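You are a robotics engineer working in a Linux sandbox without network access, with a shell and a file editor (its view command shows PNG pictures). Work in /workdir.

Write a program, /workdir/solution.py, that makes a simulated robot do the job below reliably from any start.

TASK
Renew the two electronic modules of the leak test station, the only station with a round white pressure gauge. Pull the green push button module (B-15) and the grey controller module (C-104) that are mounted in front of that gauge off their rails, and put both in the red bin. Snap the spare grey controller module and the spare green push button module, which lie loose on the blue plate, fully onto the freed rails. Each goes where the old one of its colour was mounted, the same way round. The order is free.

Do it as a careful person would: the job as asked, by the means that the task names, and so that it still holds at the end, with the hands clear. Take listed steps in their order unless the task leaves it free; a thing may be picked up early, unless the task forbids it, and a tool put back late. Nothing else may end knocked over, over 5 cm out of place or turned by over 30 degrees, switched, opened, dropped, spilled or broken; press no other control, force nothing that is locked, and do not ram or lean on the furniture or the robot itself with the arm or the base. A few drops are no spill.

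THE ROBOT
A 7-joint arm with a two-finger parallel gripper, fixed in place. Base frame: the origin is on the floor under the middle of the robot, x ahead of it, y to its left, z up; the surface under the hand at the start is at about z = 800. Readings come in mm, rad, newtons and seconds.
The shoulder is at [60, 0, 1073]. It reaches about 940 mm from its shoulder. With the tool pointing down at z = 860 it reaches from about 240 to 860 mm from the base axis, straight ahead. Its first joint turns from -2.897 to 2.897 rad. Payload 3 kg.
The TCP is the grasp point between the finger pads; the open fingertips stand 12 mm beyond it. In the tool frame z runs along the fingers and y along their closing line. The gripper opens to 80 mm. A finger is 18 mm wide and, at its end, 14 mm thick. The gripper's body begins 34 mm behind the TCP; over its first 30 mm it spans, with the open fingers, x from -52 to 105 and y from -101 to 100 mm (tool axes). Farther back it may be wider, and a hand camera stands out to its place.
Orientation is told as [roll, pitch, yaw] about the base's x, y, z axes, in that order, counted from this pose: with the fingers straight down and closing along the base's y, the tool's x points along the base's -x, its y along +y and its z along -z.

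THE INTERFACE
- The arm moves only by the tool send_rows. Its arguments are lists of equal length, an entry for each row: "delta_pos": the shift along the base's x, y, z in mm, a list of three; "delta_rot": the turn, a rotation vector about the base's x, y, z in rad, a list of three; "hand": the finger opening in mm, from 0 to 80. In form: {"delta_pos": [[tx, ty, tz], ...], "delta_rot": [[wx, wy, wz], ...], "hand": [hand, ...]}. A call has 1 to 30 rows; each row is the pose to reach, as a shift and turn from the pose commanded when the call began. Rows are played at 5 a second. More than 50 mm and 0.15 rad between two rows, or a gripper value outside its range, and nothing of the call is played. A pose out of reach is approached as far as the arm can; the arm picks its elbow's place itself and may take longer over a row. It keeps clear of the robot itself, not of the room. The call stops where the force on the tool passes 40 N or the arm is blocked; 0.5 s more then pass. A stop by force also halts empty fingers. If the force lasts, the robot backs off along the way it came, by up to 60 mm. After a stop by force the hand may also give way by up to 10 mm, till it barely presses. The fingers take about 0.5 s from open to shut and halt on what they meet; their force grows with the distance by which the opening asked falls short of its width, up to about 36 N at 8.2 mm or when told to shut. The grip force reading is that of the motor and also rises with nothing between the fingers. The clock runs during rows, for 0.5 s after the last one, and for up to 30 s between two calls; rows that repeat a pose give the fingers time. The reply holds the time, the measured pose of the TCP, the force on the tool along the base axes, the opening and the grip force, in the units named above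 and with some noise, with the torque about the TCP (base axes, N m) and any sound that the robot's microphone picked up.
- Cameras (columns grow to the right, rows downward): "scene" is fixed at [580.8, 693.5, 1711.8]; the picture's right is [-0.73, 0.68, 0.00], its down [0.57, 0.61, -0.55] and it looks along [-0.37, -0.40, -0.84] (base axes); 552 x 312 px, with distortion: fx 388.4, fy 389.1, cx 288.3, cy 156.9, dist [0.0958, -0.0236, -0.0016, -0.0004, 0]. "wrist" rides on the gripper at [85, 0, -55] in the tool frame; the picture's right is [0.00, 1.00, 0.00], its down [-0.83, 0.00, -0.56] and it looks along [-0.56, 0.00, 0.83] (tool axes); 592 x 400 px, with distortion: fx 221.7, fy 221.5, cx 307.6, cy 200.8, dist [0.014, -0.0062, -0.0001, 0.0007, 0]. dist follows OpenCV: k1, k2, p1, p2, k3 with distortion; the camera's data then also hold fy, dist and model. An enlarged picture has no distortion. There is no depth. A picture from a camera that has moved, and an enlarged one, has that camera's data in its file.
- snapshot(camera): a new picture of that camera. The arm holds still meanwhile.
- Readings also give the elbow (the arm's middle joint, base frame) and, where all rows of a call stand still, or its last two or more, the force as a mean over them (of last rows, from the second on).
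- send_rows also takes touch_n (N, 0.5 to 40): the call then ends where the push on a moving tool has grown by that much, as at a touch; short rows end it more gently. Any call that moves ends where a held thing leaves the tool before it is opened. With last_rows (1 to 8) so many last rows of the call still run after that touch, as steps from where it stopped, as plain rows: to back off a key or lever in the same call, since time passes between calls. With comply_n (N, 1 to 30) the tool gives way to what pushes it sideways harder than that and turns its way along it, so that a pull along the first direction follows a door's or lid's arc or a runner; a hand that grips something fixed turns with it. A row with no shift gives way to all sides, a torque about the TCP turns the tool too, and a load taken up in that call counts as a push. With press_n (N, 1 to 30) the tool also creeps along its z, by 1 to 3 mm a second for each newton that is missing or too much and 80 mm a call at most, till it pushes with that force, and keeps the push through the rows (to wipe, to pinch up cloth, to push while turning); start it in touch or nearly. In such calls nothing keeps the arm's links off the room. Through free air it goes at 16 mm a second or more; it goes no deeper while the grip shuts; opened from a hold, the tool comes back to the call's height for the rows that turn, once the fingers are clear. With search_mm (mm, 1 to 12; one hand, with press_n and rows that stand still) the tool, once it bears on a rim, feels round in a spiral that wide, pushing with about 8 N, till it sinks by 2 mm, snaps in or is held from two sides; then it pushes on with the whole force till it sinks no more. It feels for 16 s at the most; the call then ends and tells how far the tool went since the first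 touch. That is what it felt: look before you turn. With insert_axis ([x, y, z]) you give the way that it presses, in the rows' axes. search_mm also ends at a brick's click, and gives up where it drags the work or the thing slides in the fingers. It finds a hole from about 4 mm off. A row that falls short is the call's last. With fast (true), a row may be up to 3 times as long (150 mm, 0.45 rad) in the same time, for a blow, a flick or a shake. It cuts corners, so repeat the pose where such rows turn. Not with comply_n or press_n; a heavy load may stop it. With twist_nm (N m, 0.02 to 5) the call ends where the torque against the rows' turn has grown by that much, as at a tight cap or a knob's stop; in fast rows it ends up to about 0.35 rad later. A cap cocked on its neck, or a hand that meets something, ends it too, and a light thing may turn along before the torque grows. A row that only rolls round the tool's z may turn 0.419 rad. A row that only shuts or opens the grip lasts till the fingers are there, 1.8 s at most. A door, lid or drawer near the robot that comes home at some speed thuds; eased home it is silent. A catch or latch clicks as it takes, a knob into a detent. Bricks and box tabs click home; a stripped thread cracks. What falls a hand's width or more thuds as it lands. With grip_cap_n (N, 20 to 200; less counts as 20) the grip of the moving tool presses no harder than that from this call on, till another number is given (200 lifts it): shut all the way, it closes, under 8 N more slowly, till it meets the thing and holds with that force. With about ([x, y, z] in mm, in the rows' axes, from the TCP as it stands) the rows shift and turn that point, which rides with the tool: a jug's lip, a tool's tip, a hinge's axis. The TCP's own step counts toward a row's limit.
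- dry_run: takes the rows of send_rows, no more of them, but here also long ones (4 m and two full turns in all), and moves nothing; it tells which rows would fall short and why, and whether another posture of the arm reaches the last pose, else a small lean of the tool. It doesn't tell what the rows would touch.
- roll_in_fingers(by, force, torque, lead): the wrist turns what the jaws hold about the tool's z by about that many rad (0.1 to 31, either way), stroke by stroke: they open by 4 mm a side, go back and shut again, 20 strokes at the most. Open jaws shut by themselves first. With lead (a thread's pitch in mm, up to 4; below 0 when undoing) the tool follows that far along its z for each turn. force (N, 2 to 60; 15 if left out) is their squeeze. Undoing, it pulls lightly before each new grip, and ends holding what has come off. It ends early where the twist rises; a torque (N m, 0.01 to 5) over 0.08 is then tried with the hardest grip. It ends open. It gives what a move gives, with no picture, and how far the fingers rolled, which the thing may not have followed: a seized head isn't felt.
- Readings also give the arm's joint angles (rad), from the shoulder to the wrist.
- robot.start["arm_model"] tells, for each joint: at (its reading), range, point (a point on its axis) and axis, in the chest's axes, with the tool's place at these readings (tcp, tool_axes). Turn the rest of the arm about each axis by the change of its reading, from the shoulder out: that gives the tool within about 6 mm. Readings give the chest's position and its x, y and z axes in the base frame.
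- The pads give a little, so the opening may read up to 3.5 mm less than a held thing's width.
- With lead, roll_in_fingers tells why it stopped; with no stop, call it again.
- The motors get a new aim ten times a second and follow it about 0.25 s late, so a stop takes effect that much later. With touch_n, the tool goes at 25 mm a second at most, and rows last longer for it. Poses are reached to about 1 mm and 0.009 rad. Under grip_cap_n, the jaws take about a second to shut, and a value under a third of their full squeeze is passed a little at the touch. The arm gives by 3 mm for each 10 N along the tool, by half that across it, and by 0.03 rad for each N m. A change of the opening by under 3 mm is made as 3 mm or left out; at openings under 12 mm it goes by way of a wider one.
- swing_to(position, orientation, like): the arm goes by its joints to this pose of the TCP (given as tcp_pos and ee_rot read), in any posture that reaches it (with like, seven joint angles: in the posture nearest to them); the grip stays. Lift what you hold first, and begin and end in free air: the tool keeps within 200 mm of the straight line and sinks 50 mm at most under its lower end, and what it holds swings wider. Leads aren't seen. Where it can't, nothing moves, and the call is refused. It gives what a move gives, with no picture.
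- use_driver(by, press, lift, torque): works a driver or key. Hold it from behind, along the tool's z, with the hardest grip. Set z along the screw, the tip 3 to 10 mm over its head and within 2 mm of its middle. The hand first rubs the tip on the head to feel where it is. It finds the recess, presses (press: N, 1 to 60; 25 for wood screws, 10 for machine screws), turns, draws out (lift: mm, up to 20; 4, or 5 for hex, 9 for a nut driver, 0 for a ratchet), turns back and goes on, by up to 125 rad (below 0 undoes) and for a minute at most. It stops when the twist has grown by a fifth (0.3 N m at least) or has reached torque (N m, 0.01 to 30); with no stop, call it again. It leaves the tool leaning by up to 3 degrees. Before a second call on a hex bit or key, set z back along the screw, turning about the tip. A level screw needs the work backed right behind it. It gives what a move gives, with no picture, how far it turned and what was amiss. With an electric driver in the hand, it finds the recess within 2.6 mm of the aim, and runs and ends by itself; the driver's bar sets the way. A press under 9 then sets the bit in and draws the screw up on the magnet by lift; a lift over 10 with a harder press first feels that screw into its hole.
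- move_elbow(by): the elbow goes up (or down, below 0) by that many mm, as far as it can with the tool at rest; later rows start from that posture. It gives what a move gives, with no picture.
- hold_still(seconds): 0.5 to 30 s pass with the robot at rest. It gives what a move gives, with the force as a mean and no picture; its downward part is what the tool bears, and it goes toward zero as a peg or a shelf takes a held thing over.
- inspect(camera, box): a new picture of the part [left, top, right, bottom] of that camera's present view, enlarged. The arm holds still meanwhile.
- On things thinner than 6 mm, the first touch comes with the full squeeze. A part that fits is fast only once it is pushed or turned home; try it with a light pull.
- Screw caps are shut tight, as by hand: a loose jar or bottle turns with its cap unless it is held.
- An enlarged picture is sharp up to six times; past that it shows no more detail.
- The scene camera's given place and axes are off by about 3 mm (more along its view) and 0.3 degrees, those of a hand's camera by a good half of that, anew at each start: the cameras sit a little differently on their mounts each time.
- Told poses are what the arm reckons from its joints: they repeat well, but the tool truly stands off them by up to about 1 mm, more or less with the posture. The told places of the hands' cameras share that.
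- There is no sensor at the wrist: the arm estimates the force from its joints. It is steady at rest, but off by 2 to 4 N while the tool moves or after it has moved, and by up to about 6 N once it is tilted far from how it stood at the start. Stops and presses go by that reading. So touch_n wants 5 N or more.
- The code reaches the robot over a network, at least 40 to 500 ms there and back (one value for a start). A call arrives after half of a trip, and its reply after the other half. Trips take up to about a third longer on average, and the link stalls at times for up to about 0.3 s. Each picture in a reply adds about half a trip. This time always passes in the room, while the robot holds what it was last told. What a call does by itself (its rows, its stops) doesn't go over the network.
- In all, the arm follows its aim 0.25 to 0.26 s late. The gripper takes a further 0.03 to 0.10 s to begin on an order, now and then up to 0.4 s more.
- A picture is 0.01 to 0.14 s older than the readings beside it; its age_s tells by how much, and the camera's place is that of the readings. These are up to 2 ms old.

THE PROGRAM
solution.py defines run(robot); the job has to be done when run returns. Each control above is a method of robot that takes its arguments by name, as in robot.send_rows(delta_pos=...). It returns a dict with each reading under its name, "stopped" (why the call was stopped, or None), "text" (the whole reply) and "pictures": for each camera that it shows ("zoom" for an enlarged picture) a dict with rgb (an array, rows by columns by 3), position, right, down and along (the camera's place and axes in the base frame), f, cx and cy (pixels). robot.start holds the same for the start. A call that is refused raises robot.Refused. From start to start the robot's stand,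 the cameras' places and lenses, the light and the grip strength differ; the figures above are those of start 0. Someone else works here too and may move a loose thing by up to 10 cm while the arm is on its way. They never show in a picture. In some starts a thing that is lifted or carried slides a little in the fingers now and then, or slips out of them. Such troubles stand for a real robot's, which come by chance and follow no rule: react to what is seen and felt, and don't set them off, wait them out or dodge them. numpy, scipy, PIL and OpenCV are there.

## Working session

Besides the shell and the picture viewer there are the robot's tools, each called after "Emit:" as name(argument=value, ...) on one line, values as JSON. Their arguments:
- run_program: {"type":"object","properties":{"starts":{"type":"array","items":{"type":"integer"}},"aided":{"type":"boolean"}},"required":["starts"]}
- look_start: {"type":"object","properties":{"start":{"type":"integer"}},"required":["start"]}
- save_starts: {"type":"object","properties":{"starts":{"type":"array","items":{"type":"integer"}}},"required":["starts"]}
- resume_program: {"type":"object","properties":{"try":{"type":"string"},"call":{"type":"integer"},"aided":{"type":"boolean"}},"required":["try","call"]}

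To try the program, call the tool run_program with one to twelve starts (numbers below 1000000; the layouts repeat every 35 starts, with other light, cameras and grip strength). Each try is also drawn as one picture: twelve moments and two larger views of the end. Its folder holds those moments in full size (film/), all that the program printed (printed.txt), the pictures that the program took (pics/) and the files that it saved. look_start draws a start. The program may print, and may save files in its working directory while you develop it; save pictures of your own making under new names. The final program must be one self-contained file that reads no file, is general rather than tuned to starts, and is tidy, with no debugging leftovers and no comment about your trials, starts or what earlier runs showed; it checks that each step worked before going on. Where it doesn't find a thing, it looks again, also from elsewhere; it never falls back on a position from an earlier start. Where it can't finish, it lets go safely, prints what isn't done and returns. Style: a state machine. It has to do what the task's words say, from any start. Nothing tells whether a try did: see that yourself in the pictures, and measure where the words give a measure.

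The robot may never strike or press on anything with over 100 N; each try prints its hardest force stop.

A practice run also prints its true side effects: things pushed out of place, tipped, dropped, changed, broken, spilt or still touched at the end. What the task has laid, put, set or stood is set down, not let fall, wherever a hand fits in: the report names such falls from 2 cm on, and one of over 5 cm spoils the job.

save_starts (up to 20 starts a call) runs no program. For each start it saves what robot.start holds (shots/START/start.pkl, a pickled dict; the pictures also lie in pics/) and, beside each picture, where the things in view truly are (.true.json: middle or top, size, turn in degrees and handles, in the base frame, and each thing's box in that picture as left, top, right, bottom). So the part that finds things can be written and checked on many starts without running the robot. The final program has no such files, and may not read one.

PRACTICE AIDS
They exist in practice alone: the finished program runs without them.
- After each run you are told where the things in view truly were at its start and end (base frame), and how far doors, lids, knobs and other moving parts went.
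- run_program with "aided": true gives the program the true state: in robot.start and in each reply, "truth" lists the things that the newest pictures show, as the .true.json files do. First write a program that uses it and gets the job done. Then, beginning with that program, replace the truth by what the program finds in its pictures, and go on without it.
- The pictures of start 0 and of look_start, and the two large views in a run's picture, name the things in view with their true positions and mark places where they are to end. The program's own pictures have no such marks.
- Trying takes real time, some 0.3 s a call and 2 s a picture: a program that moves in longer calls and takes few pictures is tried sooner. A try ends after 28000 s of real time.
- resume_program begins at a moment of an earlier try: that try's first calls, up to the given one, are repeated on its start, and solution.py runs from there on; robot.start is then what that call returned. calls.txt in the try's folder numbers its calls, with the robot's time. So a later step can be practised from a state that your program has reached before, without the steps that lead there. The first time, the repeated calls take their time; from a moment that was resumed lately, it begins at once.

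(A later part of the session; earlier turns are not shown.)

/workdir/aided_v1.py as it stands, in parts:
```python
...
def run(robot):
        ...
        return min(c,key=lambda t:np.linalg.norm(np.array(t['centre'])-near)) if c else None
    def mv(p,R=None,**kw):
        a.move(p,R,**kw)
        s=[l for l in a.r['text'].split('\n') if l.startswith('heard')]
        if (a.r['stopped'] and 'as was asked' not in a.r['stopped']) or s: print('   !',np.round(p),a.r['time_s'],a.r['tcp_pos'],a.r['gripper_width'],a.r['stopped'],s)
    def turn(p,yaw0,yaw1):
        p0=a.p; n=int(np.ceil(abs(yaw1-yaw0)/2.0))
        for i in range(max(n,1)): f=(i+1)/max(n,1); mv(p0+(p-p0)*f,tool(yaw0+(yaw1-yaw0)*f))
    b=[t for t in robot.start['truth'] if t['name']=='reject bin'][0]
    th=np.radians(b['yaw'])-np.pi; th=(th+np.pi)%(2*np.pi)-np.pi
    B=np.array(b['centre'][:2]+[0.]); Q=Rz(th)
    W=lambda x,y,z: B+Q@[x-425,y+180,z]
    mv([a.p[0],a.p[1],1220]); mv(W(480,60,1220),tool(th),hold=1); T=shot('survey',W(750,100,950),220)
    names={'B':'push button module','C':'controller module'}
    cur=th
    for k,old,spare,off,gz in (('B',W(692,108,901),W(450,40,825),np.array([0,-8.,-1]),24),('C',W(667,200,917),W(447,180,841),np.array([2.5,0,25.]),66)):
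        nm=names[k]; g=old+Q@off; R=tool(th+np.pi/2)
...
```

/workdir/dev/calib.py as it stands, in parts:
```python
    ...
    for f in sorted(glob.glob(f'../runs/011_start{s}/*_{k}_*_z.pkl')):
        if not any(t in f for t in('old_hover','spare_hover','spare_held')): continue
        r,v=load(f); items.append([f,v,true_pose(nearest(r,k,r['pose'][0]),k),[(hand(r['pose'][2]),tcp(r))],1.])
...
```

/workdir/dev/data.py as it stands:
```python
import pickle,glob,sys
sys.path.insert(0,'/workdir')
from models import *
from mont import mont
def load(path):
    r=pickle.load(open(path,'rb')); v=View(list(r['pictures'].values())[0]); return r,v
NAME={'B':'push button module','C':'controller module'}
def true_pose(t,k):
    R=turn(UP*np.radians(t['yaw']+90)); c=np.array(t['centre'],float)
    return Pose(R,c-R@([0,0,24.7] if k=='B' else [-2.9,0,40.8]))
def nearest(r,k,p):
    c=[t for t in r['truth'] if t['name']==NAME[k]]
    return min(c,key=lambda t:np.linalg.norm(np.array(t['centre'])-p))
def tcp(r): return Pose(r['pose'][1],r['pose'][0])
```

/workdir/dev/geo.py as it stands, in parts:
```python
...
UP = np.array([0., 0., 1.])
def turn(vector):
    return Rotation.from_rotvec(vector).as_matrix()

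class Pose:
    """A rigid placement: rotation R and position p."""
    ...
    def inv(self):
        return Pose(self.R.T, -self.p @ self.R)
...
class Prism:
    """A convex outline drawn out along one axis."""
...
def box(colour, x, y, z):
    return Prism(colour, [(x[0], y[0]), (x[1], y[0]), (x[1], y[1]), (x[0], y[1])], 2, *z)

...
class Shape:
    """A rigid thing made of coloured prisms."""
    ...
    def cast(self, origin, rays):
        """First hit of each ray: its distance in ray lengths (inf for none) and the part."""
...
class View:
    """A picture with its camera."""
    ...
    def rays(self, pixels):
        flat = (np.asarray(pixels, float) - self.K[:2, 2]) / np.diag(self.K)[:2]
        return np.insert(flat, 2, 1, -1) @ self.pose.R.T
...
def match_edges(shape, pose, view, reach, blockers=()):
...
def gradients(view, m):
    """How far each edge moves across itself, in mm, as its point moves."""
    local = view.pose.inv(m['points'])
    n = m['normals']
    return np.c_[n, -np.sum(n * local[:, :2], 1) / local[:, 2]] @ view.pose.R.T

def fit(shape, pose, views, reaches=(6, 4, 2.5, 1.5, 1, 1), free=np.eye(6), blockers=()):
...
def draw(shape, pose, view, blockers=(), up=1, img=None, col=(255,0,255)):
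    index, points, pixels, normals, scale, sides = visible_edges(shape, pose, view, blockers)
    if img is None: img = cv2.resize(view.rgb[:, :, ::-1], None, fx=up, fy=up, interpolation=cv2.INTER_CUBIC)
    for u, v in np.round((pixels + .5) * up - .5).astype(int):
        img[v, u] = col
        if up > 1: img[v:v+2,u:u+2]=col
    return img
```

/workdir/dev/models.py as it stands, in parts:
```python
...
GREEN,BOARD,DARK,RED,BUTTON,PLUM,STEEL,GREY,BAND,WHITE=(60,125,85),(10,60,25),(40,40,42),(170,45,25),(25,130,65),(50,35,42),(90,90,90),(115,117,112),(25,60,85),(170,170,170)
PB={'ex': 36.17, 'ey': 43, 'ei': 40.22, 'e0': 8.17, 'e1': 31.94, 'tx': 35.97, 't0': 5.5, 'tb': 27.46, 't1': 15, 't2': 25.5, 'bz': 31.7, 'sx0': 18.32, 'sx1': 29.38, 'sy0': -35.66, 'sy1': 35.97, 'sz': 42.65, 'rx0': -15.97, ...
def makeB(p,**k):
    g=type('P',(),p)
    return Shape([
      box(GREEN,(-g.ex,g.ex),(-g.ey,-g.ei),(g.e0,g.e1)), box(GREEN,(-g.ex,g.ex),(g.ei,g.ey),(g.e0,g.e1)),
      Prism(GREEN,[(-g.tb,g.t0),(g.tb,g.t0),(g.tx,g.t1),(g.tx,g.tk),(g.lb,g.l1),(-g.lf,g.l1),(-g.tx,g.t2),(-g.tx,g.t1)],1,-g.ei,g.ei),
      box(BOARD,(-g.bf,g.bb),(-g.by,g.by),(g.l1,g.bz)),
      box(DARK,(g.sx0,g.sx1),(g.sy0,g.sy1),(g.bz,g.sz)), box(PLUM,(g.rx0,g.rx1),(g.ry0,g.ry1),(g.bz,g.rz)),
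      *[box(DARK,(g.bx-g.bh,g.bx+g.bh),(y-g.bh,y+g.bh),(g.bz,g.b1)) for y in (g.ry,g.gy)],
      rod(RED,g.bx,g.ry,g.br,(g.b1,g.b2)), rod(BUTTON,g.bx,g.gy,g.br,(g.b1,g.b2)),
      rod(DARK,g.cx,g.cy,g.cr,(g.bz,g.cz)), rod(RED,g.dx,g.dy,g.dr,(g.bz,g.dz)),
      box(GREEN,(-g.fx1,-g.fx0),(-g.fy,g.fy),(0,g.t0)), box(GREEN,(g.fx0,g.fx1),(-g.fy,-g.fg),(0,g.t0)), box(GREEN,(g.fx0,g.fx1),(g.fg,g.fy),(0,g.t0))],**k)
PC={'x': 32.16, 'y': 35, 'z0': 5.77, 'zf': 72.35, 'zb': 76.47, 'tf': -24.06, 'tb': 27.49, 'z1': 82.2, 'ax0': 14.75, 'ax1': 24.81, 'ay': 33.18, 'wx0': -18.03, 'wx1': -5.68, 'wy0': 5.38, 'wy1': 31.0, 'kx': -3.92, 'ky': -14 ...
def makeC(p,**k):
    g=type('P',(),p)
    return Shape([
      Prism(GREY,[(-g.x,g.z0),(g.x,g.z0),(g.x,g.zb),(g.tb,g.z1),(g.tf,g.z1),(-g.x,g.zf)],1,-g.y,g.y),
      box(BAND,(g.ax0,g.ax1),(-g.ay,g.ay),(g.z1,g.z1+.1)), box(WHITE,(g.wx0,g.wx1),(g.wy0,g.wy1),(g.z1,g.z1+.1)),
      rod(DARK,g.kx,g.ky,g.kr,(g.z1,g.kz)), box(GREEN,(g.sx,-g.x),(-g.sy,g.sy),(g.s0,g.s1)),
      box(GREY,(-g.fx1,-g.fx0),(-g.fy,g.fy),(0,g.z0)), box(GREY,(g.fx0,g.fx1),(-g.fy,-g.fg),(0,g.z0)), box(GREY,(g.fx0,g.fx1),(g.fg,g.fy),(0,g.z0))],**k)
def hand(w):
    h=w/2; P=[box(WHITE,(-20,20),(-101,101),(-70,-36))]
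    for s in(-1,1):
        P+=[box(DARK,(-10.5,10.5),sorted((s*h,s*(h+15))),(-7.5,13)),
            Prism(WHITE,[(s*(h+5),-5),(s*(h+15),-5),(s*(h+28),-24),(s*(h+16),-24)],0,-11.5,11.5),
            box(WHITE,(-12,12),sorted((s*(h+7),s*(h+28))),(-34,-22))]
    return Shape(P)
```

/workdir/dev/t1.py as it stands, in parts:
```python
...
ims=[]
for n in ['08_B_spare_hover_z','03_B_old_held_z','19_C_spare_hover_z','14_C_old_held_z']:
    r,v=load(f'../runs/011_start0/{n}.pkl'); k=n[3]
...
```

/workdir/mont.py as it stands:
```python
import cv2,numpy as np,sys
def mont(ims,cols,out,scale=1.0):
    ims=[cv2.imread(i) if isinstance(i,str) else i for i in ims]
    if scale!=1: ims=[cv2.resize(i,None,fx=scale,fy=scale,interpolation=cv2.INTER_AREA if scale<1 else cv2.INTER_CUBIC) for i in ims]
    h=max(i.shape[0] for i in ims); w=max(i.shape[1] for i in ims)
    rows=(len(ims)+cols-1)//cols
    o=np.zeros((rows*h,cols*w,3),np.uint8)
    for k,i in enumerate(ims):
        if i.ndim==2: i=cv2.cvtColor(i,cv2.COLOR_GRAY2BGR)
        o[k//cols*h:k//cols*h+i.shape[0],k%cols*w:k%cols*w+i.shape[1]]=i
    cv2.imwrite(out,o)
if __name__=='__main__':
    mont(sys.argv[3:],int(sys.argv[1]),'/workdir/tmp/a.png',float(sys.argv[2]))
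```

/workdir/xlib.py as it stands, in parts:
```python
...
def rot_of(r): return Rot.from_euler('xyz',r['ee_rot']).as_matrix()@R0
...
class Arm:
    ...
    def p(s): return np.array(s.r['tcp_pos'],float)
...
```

View /workdir/tmp/a.png

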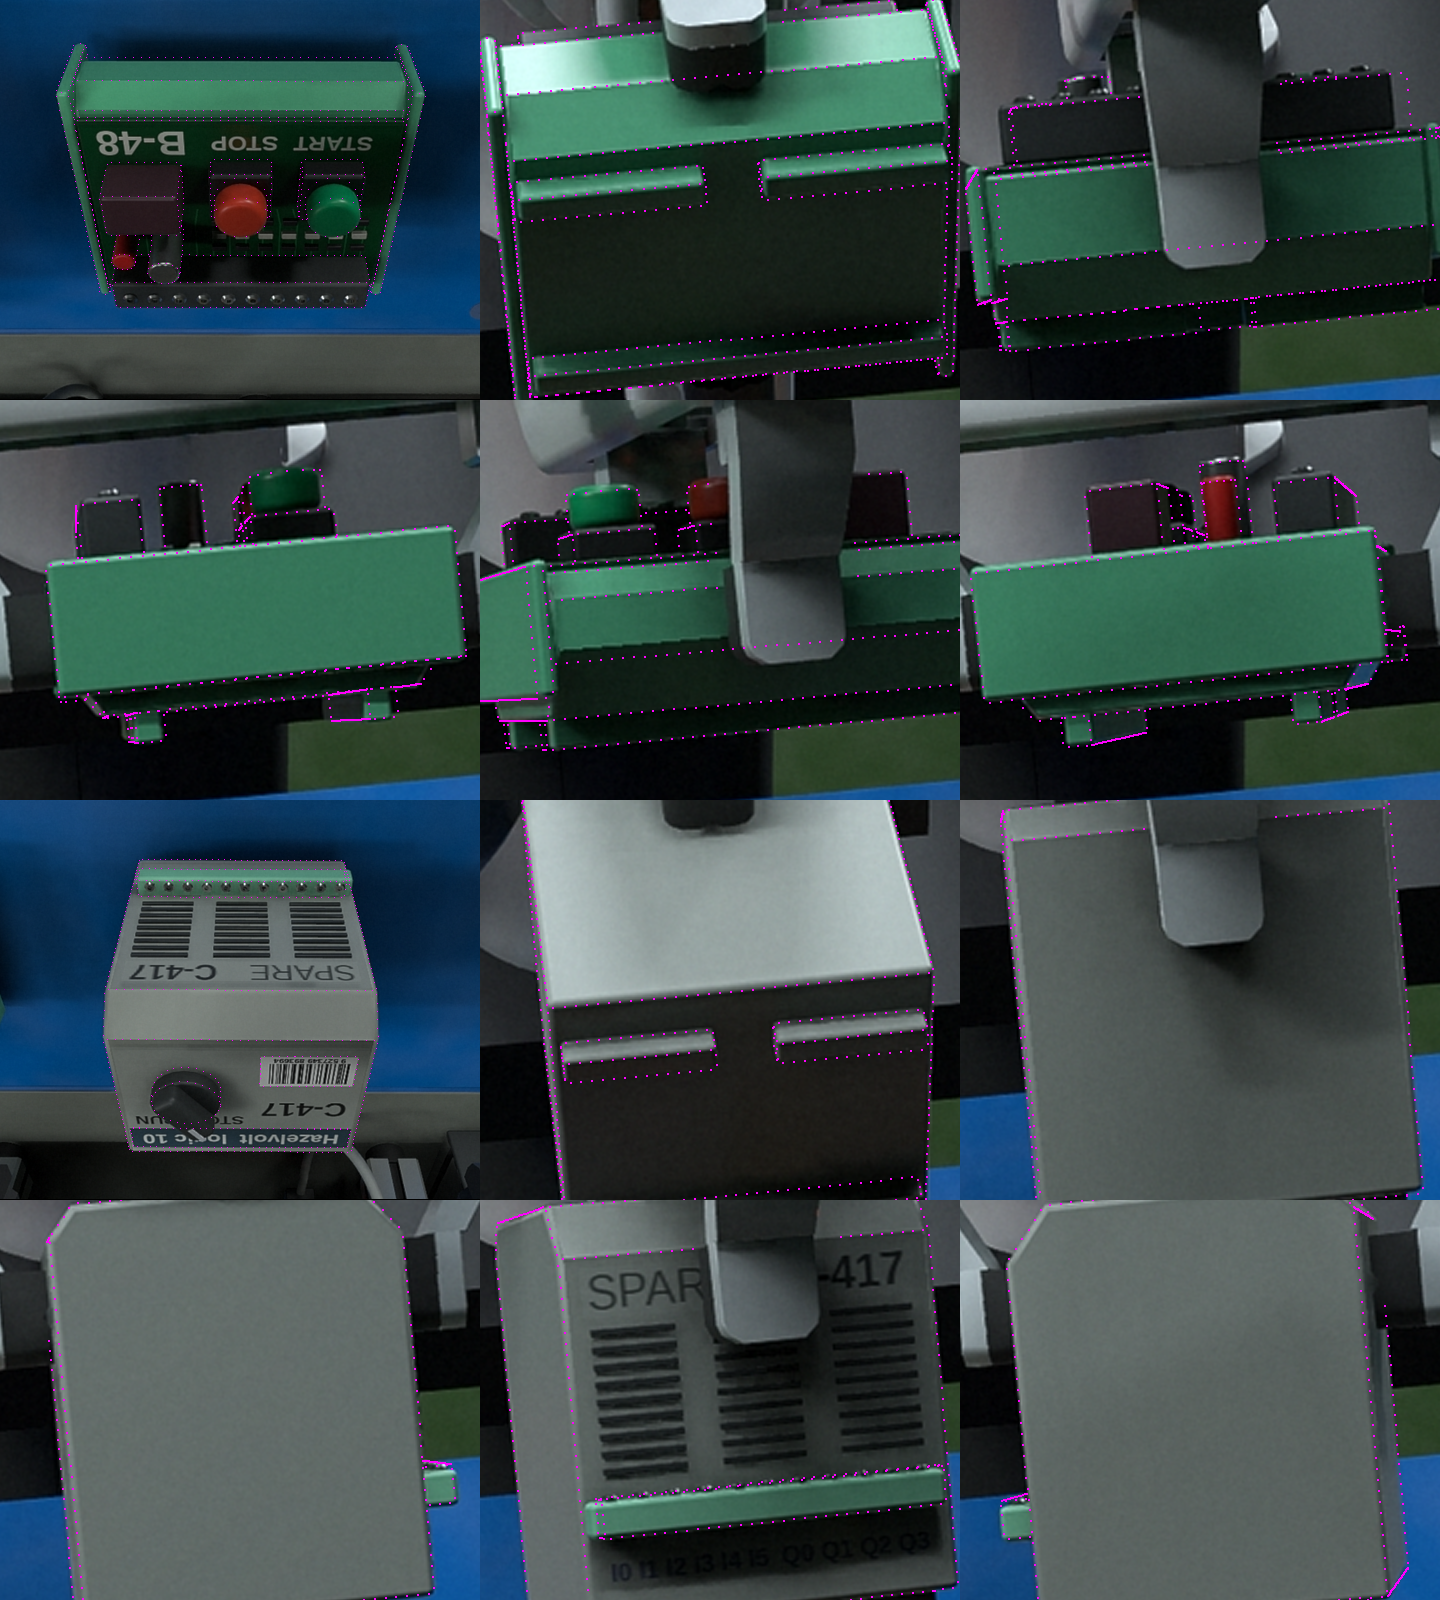

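```bash
cd /workdir/dev && python3 - <<'E'
import json
s=open('models.py').read()
PB={k:round(v,1) for k,v in json.load(open('PB.json')).items()}; PC={k:round(v,1) for k,v in json.load(open('PC.json')).items()}
a=s.index('PB=');b=s.index('def makeB'); s=s[:a]+'PB='+repr(PB)+'\n'+s[b:]
a=s.index('PC=');b=s.index('def makeC'); s=s[:a]+'PC='+repr(PC)+'\n'+s[b:]
open('models.py','w').write(s)
E
cat > t2.py <<'E'
from data import *
np.set_printoptions(linewidth=200,suppress=True)
S={'B':makeB(PB),'C':makeC(PC)}
def rv(R): return np.degrees(Rotation.from_matrix(R).as_rotvec())
inh=Pose(np.array([[0,-1,0],[-1,0,0],[0,0,-1.]]))
stats={}
for s in (0,1,4,5,6,7,8,9,12):
    line=[]
    for k in 'BC':
      for tag in ('old_hover','spare_hover','old_held','mount'):
        f=glob.glob(f'../runs/011_start{s}/*_{k}_{tag}_z.pkl')[0]
        r,v=load(f); T=true_pose(nearest(r,k,r['pose'][0]),k); bl=[(hand(r['pose'][2]),tcp(r))]
        P,q=fit(S[k],T,[v],(3,2,1.5,1,1),blockers=bl)
        if 'hover' in tag: d=T.inv@P; line.append('%s%s'%((d(S[k].middle)-S[k].middle).round(1),rv(d.R).round(1)))
        else: d=tcp(r).inv@P; line.append('%s%s'%(d.p.round(1),rv(d.R@inh.R.T).round(1)))
        line[-1]+=' %.2f'%q
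        if 'hover' in tag:
            g=np.mgrid[0:v.size[0]:4,0:v.size[1]:4].reshape(2,-1).T
            dep,part=S[k].cast(P.inv(v.pose.p),v.rays(g)@P.R); ok=np.isfinite(dep)
            for c in {tuple(p.colour) for p in S[k].parts}:
                m=ok&np.all(S[k].colours[part]==c,1)
                if m.sum()>20: stats.setdefault((k,c),[]).append(np.median(v.rgb[g[m,1],g[m,0]],0))
            if 'spare' in tag: stats.setdefault(('plate',),[]).append(np.median(v.rgb[g[~ok,1],g[~ok,0]],0))
    if s in (0,1,4,5,6): print(s,' | '.join(line[:4]).replace('  ',' ')); print('  ',' | '.join(line[4:]).replace('  ',' '))
for c,x in stats.items():
    x=np.log(np.array(x)+12); L=x.mean(1); a=x[:,0]-x[:,1]; b=x[:,2]-x[:,1]
    print(c,np.round(np.exp(np.median(x,0))-12),'L',np.percentile(L,[0,50,100]).round(2),'r-g',np.percentile(a,[0,50,100]).round(2),'b-g',np.percentile(b,[0,50,100]).round(2))
E
python3 t2.py
```

```text
0 [-0.4 1.4 1.3][ 0.1 0.3 -0.2] 0.89 | [-0.6 0.9 1.1][ 0.1 0.3 -0.2] 0.91 | [-9.5 0.7 22.2][ 0.1 -0.1 0.4] 0.79 | [-8.8 0.5 22.8][-0.2 -0.3 0.7] 0.79
   [-1.1 1.3 -0.8][ 0.1 -0. -0.3] 0.85 | [-0.1 1.9 -1.6][ 0.  0. -0.3] 0.87 | [-2. -0.2 66.3][0.9 0.2 0.3] 0.81 | [-0.8 0.5 65.8][0.2 0.2 0.3] 0.80
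1 [-0.3 -3.4 2.8][-0.2 -0.1 0.1] 0.81 | [ 0.6 -2.7 2.5][-0.3 0.  0.1] 0.86 | [-4.4 0.2 20. ][0.3 0.2 0.3] 0.74 | [-5.1 0.3 21.1][-0.1 0.  0.4] 0.74
   [ 0.1 -2.9 0.3][-0.3 -0.2 0.1] 0.82 | [ 0.1 -3. -0.3][-0.4 -0.2 0.1] 0.85 | [ 1.9 -0.5 64.2][ 0.7 0.2 -0.1] 0.83 | [ 2.5 -0. 64.5][ 0.5 0.1 -0.2] 0.82
4 [-0.6 -0.9 3.6][-0.1 0.2 0.2] 0.89 | [-0.6 -1.5 3.4][-0.2 0.1 0.2] 0.91 | [-6.3 0.3 20.3][ 0.  0.8 -0.5] 0.62 | [-6.7 0.4 19.4][ 0.1 -0.3 -0.1] 0.79
   [-1. -1.5 1.6][-0.1 -0.1 0.2] 0.86 | [-0.5 -1.3 0.8][-0.2 -0.1 0.1] 0.87 | [ 0.4 0.3 63.3][0.3 0.4 0.4] 0.82 | [-0.2 0.9 63.7][-0. -0.2 -0.3] 0.83
5 [-1.7 2.4 -0. ][-0.1 -0.1 -0.2] 0.88 | [-1.8 2.2 -0.4][-0.1 -0. -0.1] 0.89 | [-9.7 1.4 23.9][0.2 0.2 0.3] 0.79 | [-10.1  1.8 23.9][ 0.2 -0.1 0.3] 0.80
   [-1.5 2.9 -2.4][ 0. -0.3 -0.2] 0.84 | [-1.4 2.8 -3.3][-0.1 -0.3 -0.2] 0.88 | [-2.8 1.3 67.9][0.5 0.7 0.1] 0.77 | [-3.5 1.7 67.2][0.5 0.2 0.3] 0.77
6 [-0.7 2.3 -0.5][-0.  0.2 0.1] 0.88 | [-0.4 2.5 -1. ][0. 0.3 0.1] 0.90 | [-9.2 0.4 23.9][-0.2 -0.2 0.2] 0.78 | [-10.1  0.3 24.4][-0.1 0.1 0.2] 0.76
   [ 0.2 3.7 -2.8][ 0. -0. 0.] 0.84 | [ 0.2 3.4 -3.5][-0.1 0.1 0. ] 0.87 | [-0.4 0.6 67. ][0.2 1.1 0.6] 0.66 | [-2.5 0.3 68.1][ 0.2 0.2 -0.2] 0.79
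('B', (50, 35, 42)) [40. 26. 28.] L [3.61 3.77 3.92] r-g [0.29 0.33 0.4 ] b-g [0.   0.08 0.14]
('B', (25, 130, 65)) [ 4. 70. 40.] L [3.12 3.71 3.93] r-g [-1.79 -1.61 -0.94] b-g [-0.52 -0.45 -0.4 ]
('B', (170, 45, 25)) [104.  25.  16.] L [3.66 3.9  4.12] r-g [1.06 1.11 1.2 ] b-g [-0.42 -0.3  -0.22]
('B', (60, 125, 85)) [43. 78. 63.] L [4.11 4.28 4.4 ] r-g [-0.64 -0.5  -0.35] b-g [-0.27 -0.19 -0.05]
('B', (40, 40, 42)) [29. 30. 29.] L [3.41 3.71 3.94] r-g [-0.14 -0.07  0.02] b-g [-0.14 -0.03  0.05]
('B', (10, 60, 25)) [ 6. 30. 14.] L [3.09 3.31 3.46] r-g [-1.   -0.84 -0.69] b-g [-0.53 -0.47 -0.38]
('plate',) [ 8. 50. 87.] L [3.8  3.92 4.06] r-g [-1.22 -1.11 -1.01] b-g [0.41 0.45 0.53]
('C', (170, 170, 170)) [114. 115. 112.] L [4.69 4.84 4.93] r-g [-0.04 -0.01  0.06] b-g [-0.08 -0.03  0.04]
('C', (40, 40, 42)) [32. 33. 33.] L [3.7  3.8  3.92] r-g [-0.1  -0.04  0.02] b-g [-0.08 -0.03  0.06]
('C', (115, 117, 112)) [81. 84. 81.] L [4.44 4.54 4.66] r-g [-0.09 -0.03  0.04] b-g [-0.11 -0.06  0.03]
('C', (25, 60, 85)) [31. 43. 49.] L [3.82 3.96 4.1 ] r-g [-0.31 -0.23 -0.17] b-g [0.05 0.08 0.18]
```

```bash
cd /workdir/dev && cat > t3.py <<'E'
from data import *
from xlib import rot_of
ims=[]
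for s in (2,7):
    r=pickle.load(open(f'../shots/{s}/start.pkl','rb')); v=View(r['pictures']['wrist']); T=Pose(rot_of(r),r['tcp_pos'])
    im=draw(hand(80),T,v,up=3); ims.append(im[720:1200,100:1776])
mont(ims,1,'../tmp/a.png')
E
python3 t3.py
```

```text
(no output)
```

View /workdir/tmp/a.png

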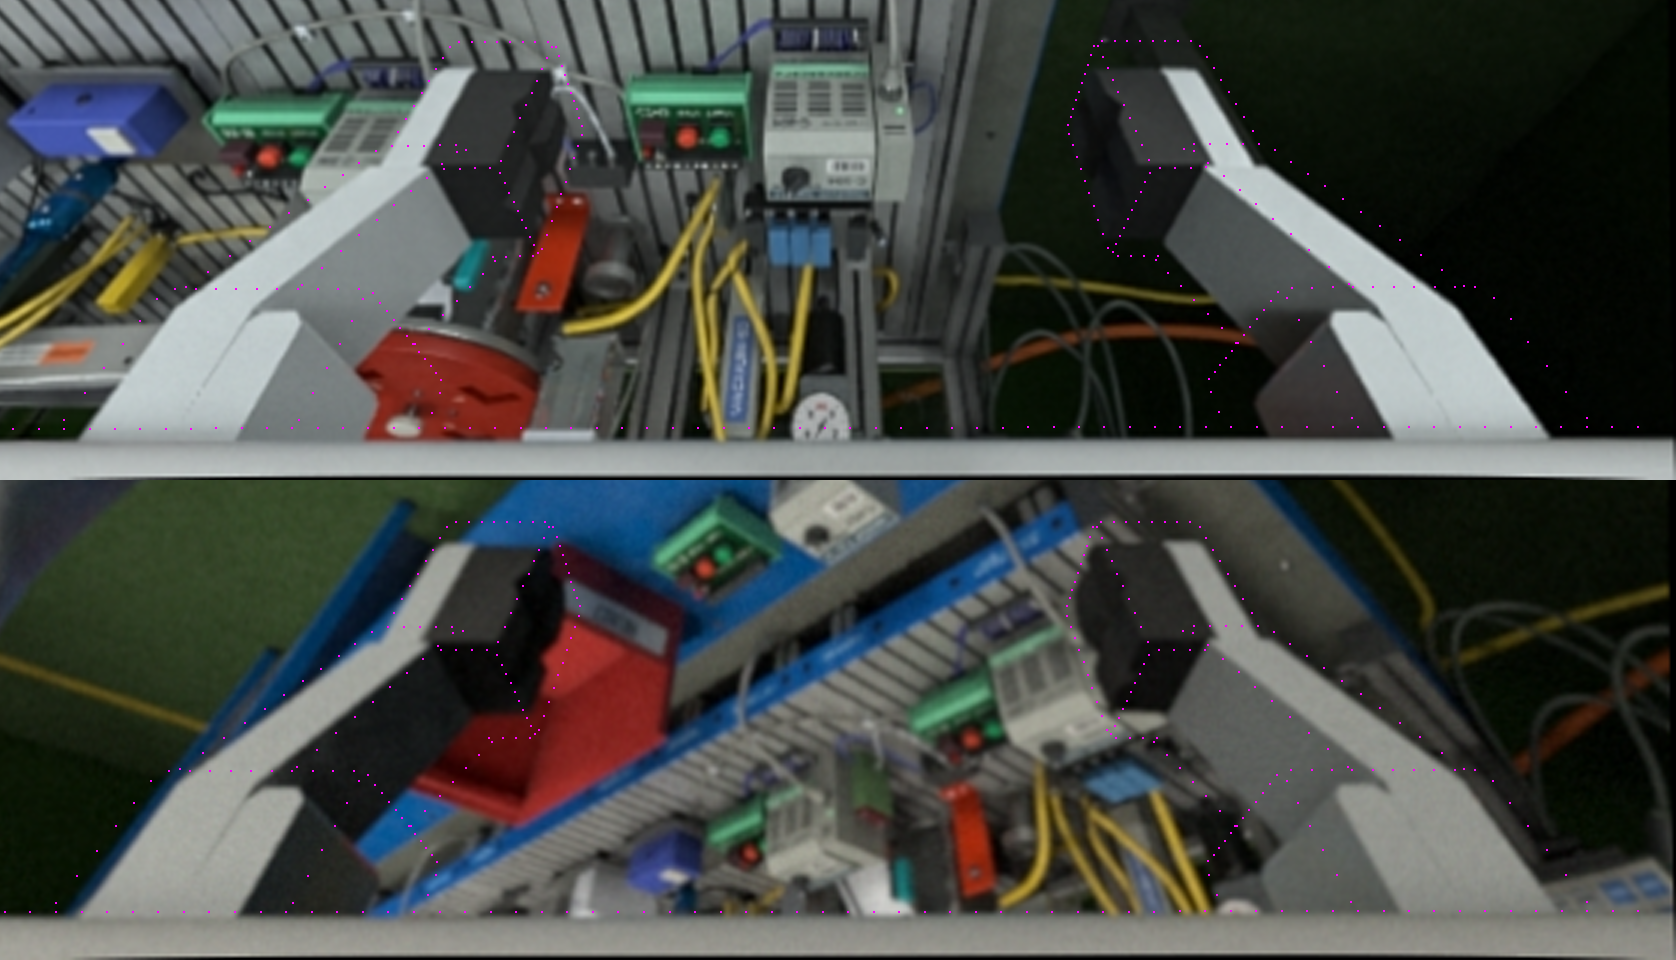

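```bash
cd /workdir/dev && python3 - <<'E'
s=open('models.py').read()
s=s[:s.index('def hand(w)')]+'''PH=dict(x=9,p0=0.5,p1=9,t1=14,z0=-6,z1=9.5,k0=20,k1=25.5,kz=-22,x2=10,b0=12,bz=-22)
def makeH(p,w=80,**k):
    g=type('P',(),p); h=w/2; P=[]
    for s in(-1,1):
        P+=[box(DARK,(-g.x,g.x),(s*(h+g.p0),s*(h+g.p1)),(g.z0,g.z1)),
            box(WHITE,(-g.x,g.x),(s*(h+g.p1),s*(h+g.t1)),(g.z0,g.z1)),
            Prism(WHITE,[(s*(h+g.p1),g.z0),(s*(h+g.t1),g.z0),(s*(h+g.k1),g.kz),(s*(h+g.k0),g.kz)],0,-g.x,g.x),
            box(WHITE,(-g.x2,g.x2),(s*(h+g.b0),s*(h+g.k1)),(-36,g.bz))]
    return Shape(P,**k)
def hand(w): return Shape(makeH(PH,w).parts+[box(WHITE,(-20,20),(-101,101),(-70,-36))])
'''
open('models.py','w').write(s)
E
cat > calibH.py <<'E'
from data import *
from xlib import rot_of
import json
P=dict(PH); items=[]
for s in range(40):
    r=pickle.load(open(f'../shots/{s}/start.pkl','rb')); v=View(r['pictures']['wrist']); T=Pose(rot_of(r),r['tcp_pos']); items.append([v,T,T])
body=Shape([box(WHITE,(-20,20),(-101,101),(-70,-35))])
names=list(P)
for rnd,reach in enumerate((3,2.5,2,2,1.5,1.5,1,1,1,1)):
    S=makeH(P,spacing=1); D=[]
    for n in names:
        Q=dict(P); Q[n]+=.01; D.append((makeH(Q,counts=S.counts).points-S.points)/.01)
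    D=np.array(D); H=np.eye(len(names))*8; b=np.zeros(len(names)); qs=[]; G=np.zeros((3,len(names))); e=np.zeros(3)
    for it in items:
        bl=[(body,it[1])]
        it[2],q=max((fit(S,x,[it[0]],(2.5,1.5,1),np.eye(6)[:3],bl) for x in (it[1],it[2])),key=lambda t:t[1]); qs.append(q)
        m=match_edges(S,it[2],it[0],reach,bl); g=gradients(it[0],m)@it[2].R
        Jd=np.einsum('pnc,nc->np',D[:,m['index']],g)
        w=m['weight']/(1+(m['offset']/(.5*reach))**2)**2
        A=g.T@(g*w[:,None])+np.eye(3); K=np.linalg.solve(A,g.T@(Jd*w[:,None])); Jr=Jd-g@K
        H+=Jr.T@(Jr*w[:,None]); b+=Jr.T@(m['offset']*w); G+=K/len(items); e+=(it[1].inv@it[2]).p/len(items)
    H+=3000*G.T@G; b+=3000*G.T@e
    d=np.linalg.solve(H,b)
    for n,x in zip(names,d): P[n]=round(float(P[n]+x),2)
    print(rnd,round(np.mean(qs),3),np.abs(d).max().round(2),e.round(1),end=' | ')
print(); print(P); json.dump(P,open('PH.json','w'))
for s in (0,1,4,5,6): print(s,(items[s][1].inv@items[s][2]).p.round(1),round(qs[s],2))
E=np.array([(it[1].inv@it[2]).p for it in items]); print(E.std(0),np.abs(E).max(0),min(qs))
S=makeH(P,spacing=1)
mont([draw(S,items[s][2],items[s][0],[(body,items[s][1])],up=3)[720:1200,100:1776] for s in (2,7)],1,'../tmp/a.png')
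E
python3 calibH.py
```

```text
0 0.499 2.77 [ 0.4 -0.1  0.9] | 1 0.582 0.79 [-0.1 -0.1  0.4] | 2 0.592 0.38 [-0.1 -0.1  0. ] | 3 0.595 0.23 [-0.  -0.1  0. ] | 4 0.599 0.17 [-0.  -0.1  0. ] | 5 0.602 0.11 [ 0.  -0.1  0. ] | 6 0.606 0.08 [-0.  -0.1  0. ] | 7 0.609 0.06 [ 0.  -0.1  0. ] | 8 0.61 0.08 [ 0.  -0.1 -0. ] | 9 0.611 0.08 [ 0.  -0.1 -0. ] | 
{'x': 9.33, 'p0': 0.19, 'p1': 9.0, 't1': 14.4, 'z0': -4.78, 'z1': 10.02, 'k0': 15.37, 'k1': 25.67, 'kz': -19.81, 'x2': 10.34, 'b0': 11.68, 'bz': -20.91}
0 [-0.3 -0.1 -0.8] 0.6
1 [ 3.3  0.5 -2.4] 0.62
4 [ 2.5  1.  -3.8] 0.61
5 [-1.6  1.6  0.9] 0.63
6 [-2.1  0.4  1.7] 0.61
[1.38259737 0.94983796 1.52961588] [3.31216168 2.02756538 3.85217589] 0.3854916559661475
```

View /workdir/tmp/a.png

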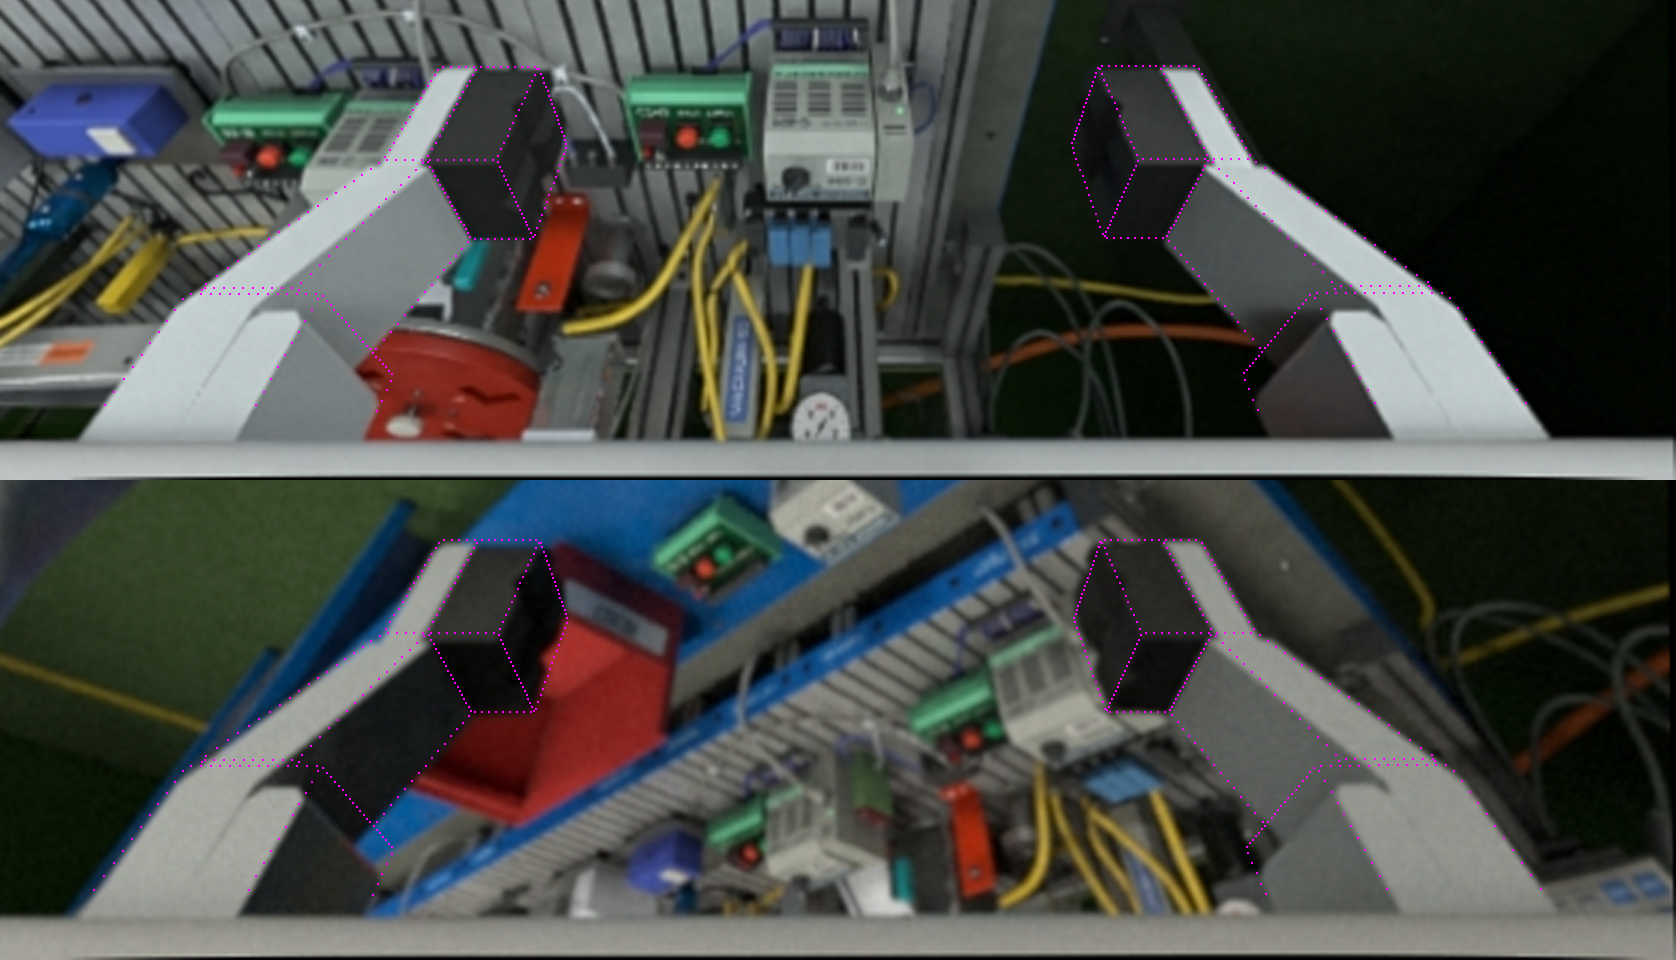

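```bash
cd /workdir/dev && python3 - <<'E'
import json
s=open('models.py').read()
PH={k:round(v,1) for k,v in json.load(open('PH.json')).items()}; PH.update(bz=-23.5,kz=-20.5,k1=26)
a=s.index('PH=');b=s.index('def makeH'); s=s[:a]+'PH='+repr(PH)+'\n'+s[b:]
s=s.replace("def makeC(p,**k):\n    g=type('P',(),p)","def makeC(p,**k):\n    g=type('P',(),{n:round(v*.992,1) for n,v in p.items()})")
open('models.py','w').write(s)
import pickle,numpy as np
from geo import *
seen={}
for i in range(40):
    T=json.load(open(f'../shots/{i}/pics/000_scene.true.json'))['things']; r=pickle.load(open(f'../shots/{i}/start.pkl','rb'))
    b=[t for t in T if t['name']=='reject bin'][0]; th=np.radians(b['yaw'])-np.pi; Q=turn(UP*th)
    W=Pose(Q,np.array(b['centre'][:2]+[0])-Q@[425,-180,0])
    seen.setdefault(tuple(np.round(W.inv([0,0,0])[:2]/5)*5)+(round(np.degrees(th))%360,),[]).append((i,W.inv(r['tcp_pos']).round().astype(int).tolist()))
for k,v in seen.items(): print(k,len(v),v[:3])
E
cd .. && python3 mont.py 3 0.9 runs/009_start2/c{0,1,2,3,4}_zoom.png runs/009_start2/c5_wrist.png
```

```text
(np.float64(50.0), np.float64(-50.0), 45) 7 [(0, [494, 100, 1145]), (4, [450, -113, 1162]), (8, [576, 49, 1206])]
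(np.float64(-50.0), np.float64(-0.0), 45) 2 [(1, [445, 171, 1242]), (36, [216, 277, 1245])]
(np.float64(0.0), np.float64(0.0), 0) 10 [(2, [358, 201, 1151]), (6, [343, 280, 1209]), (10, [417, -176, 1189])]
(np.float64(0.0), np.float64(-50.0), 45) 16 [(3, [362, 194, 1215]), (7, [251, 364, 1146]), (11, [511, -40, 1211])]
(np.float64(0.0), np.float64(-100.0), 45) 5 [(5, [443, -312, 1139]), (9, [354, 209, 1179]), (13, [210, 337, 1221])]
```

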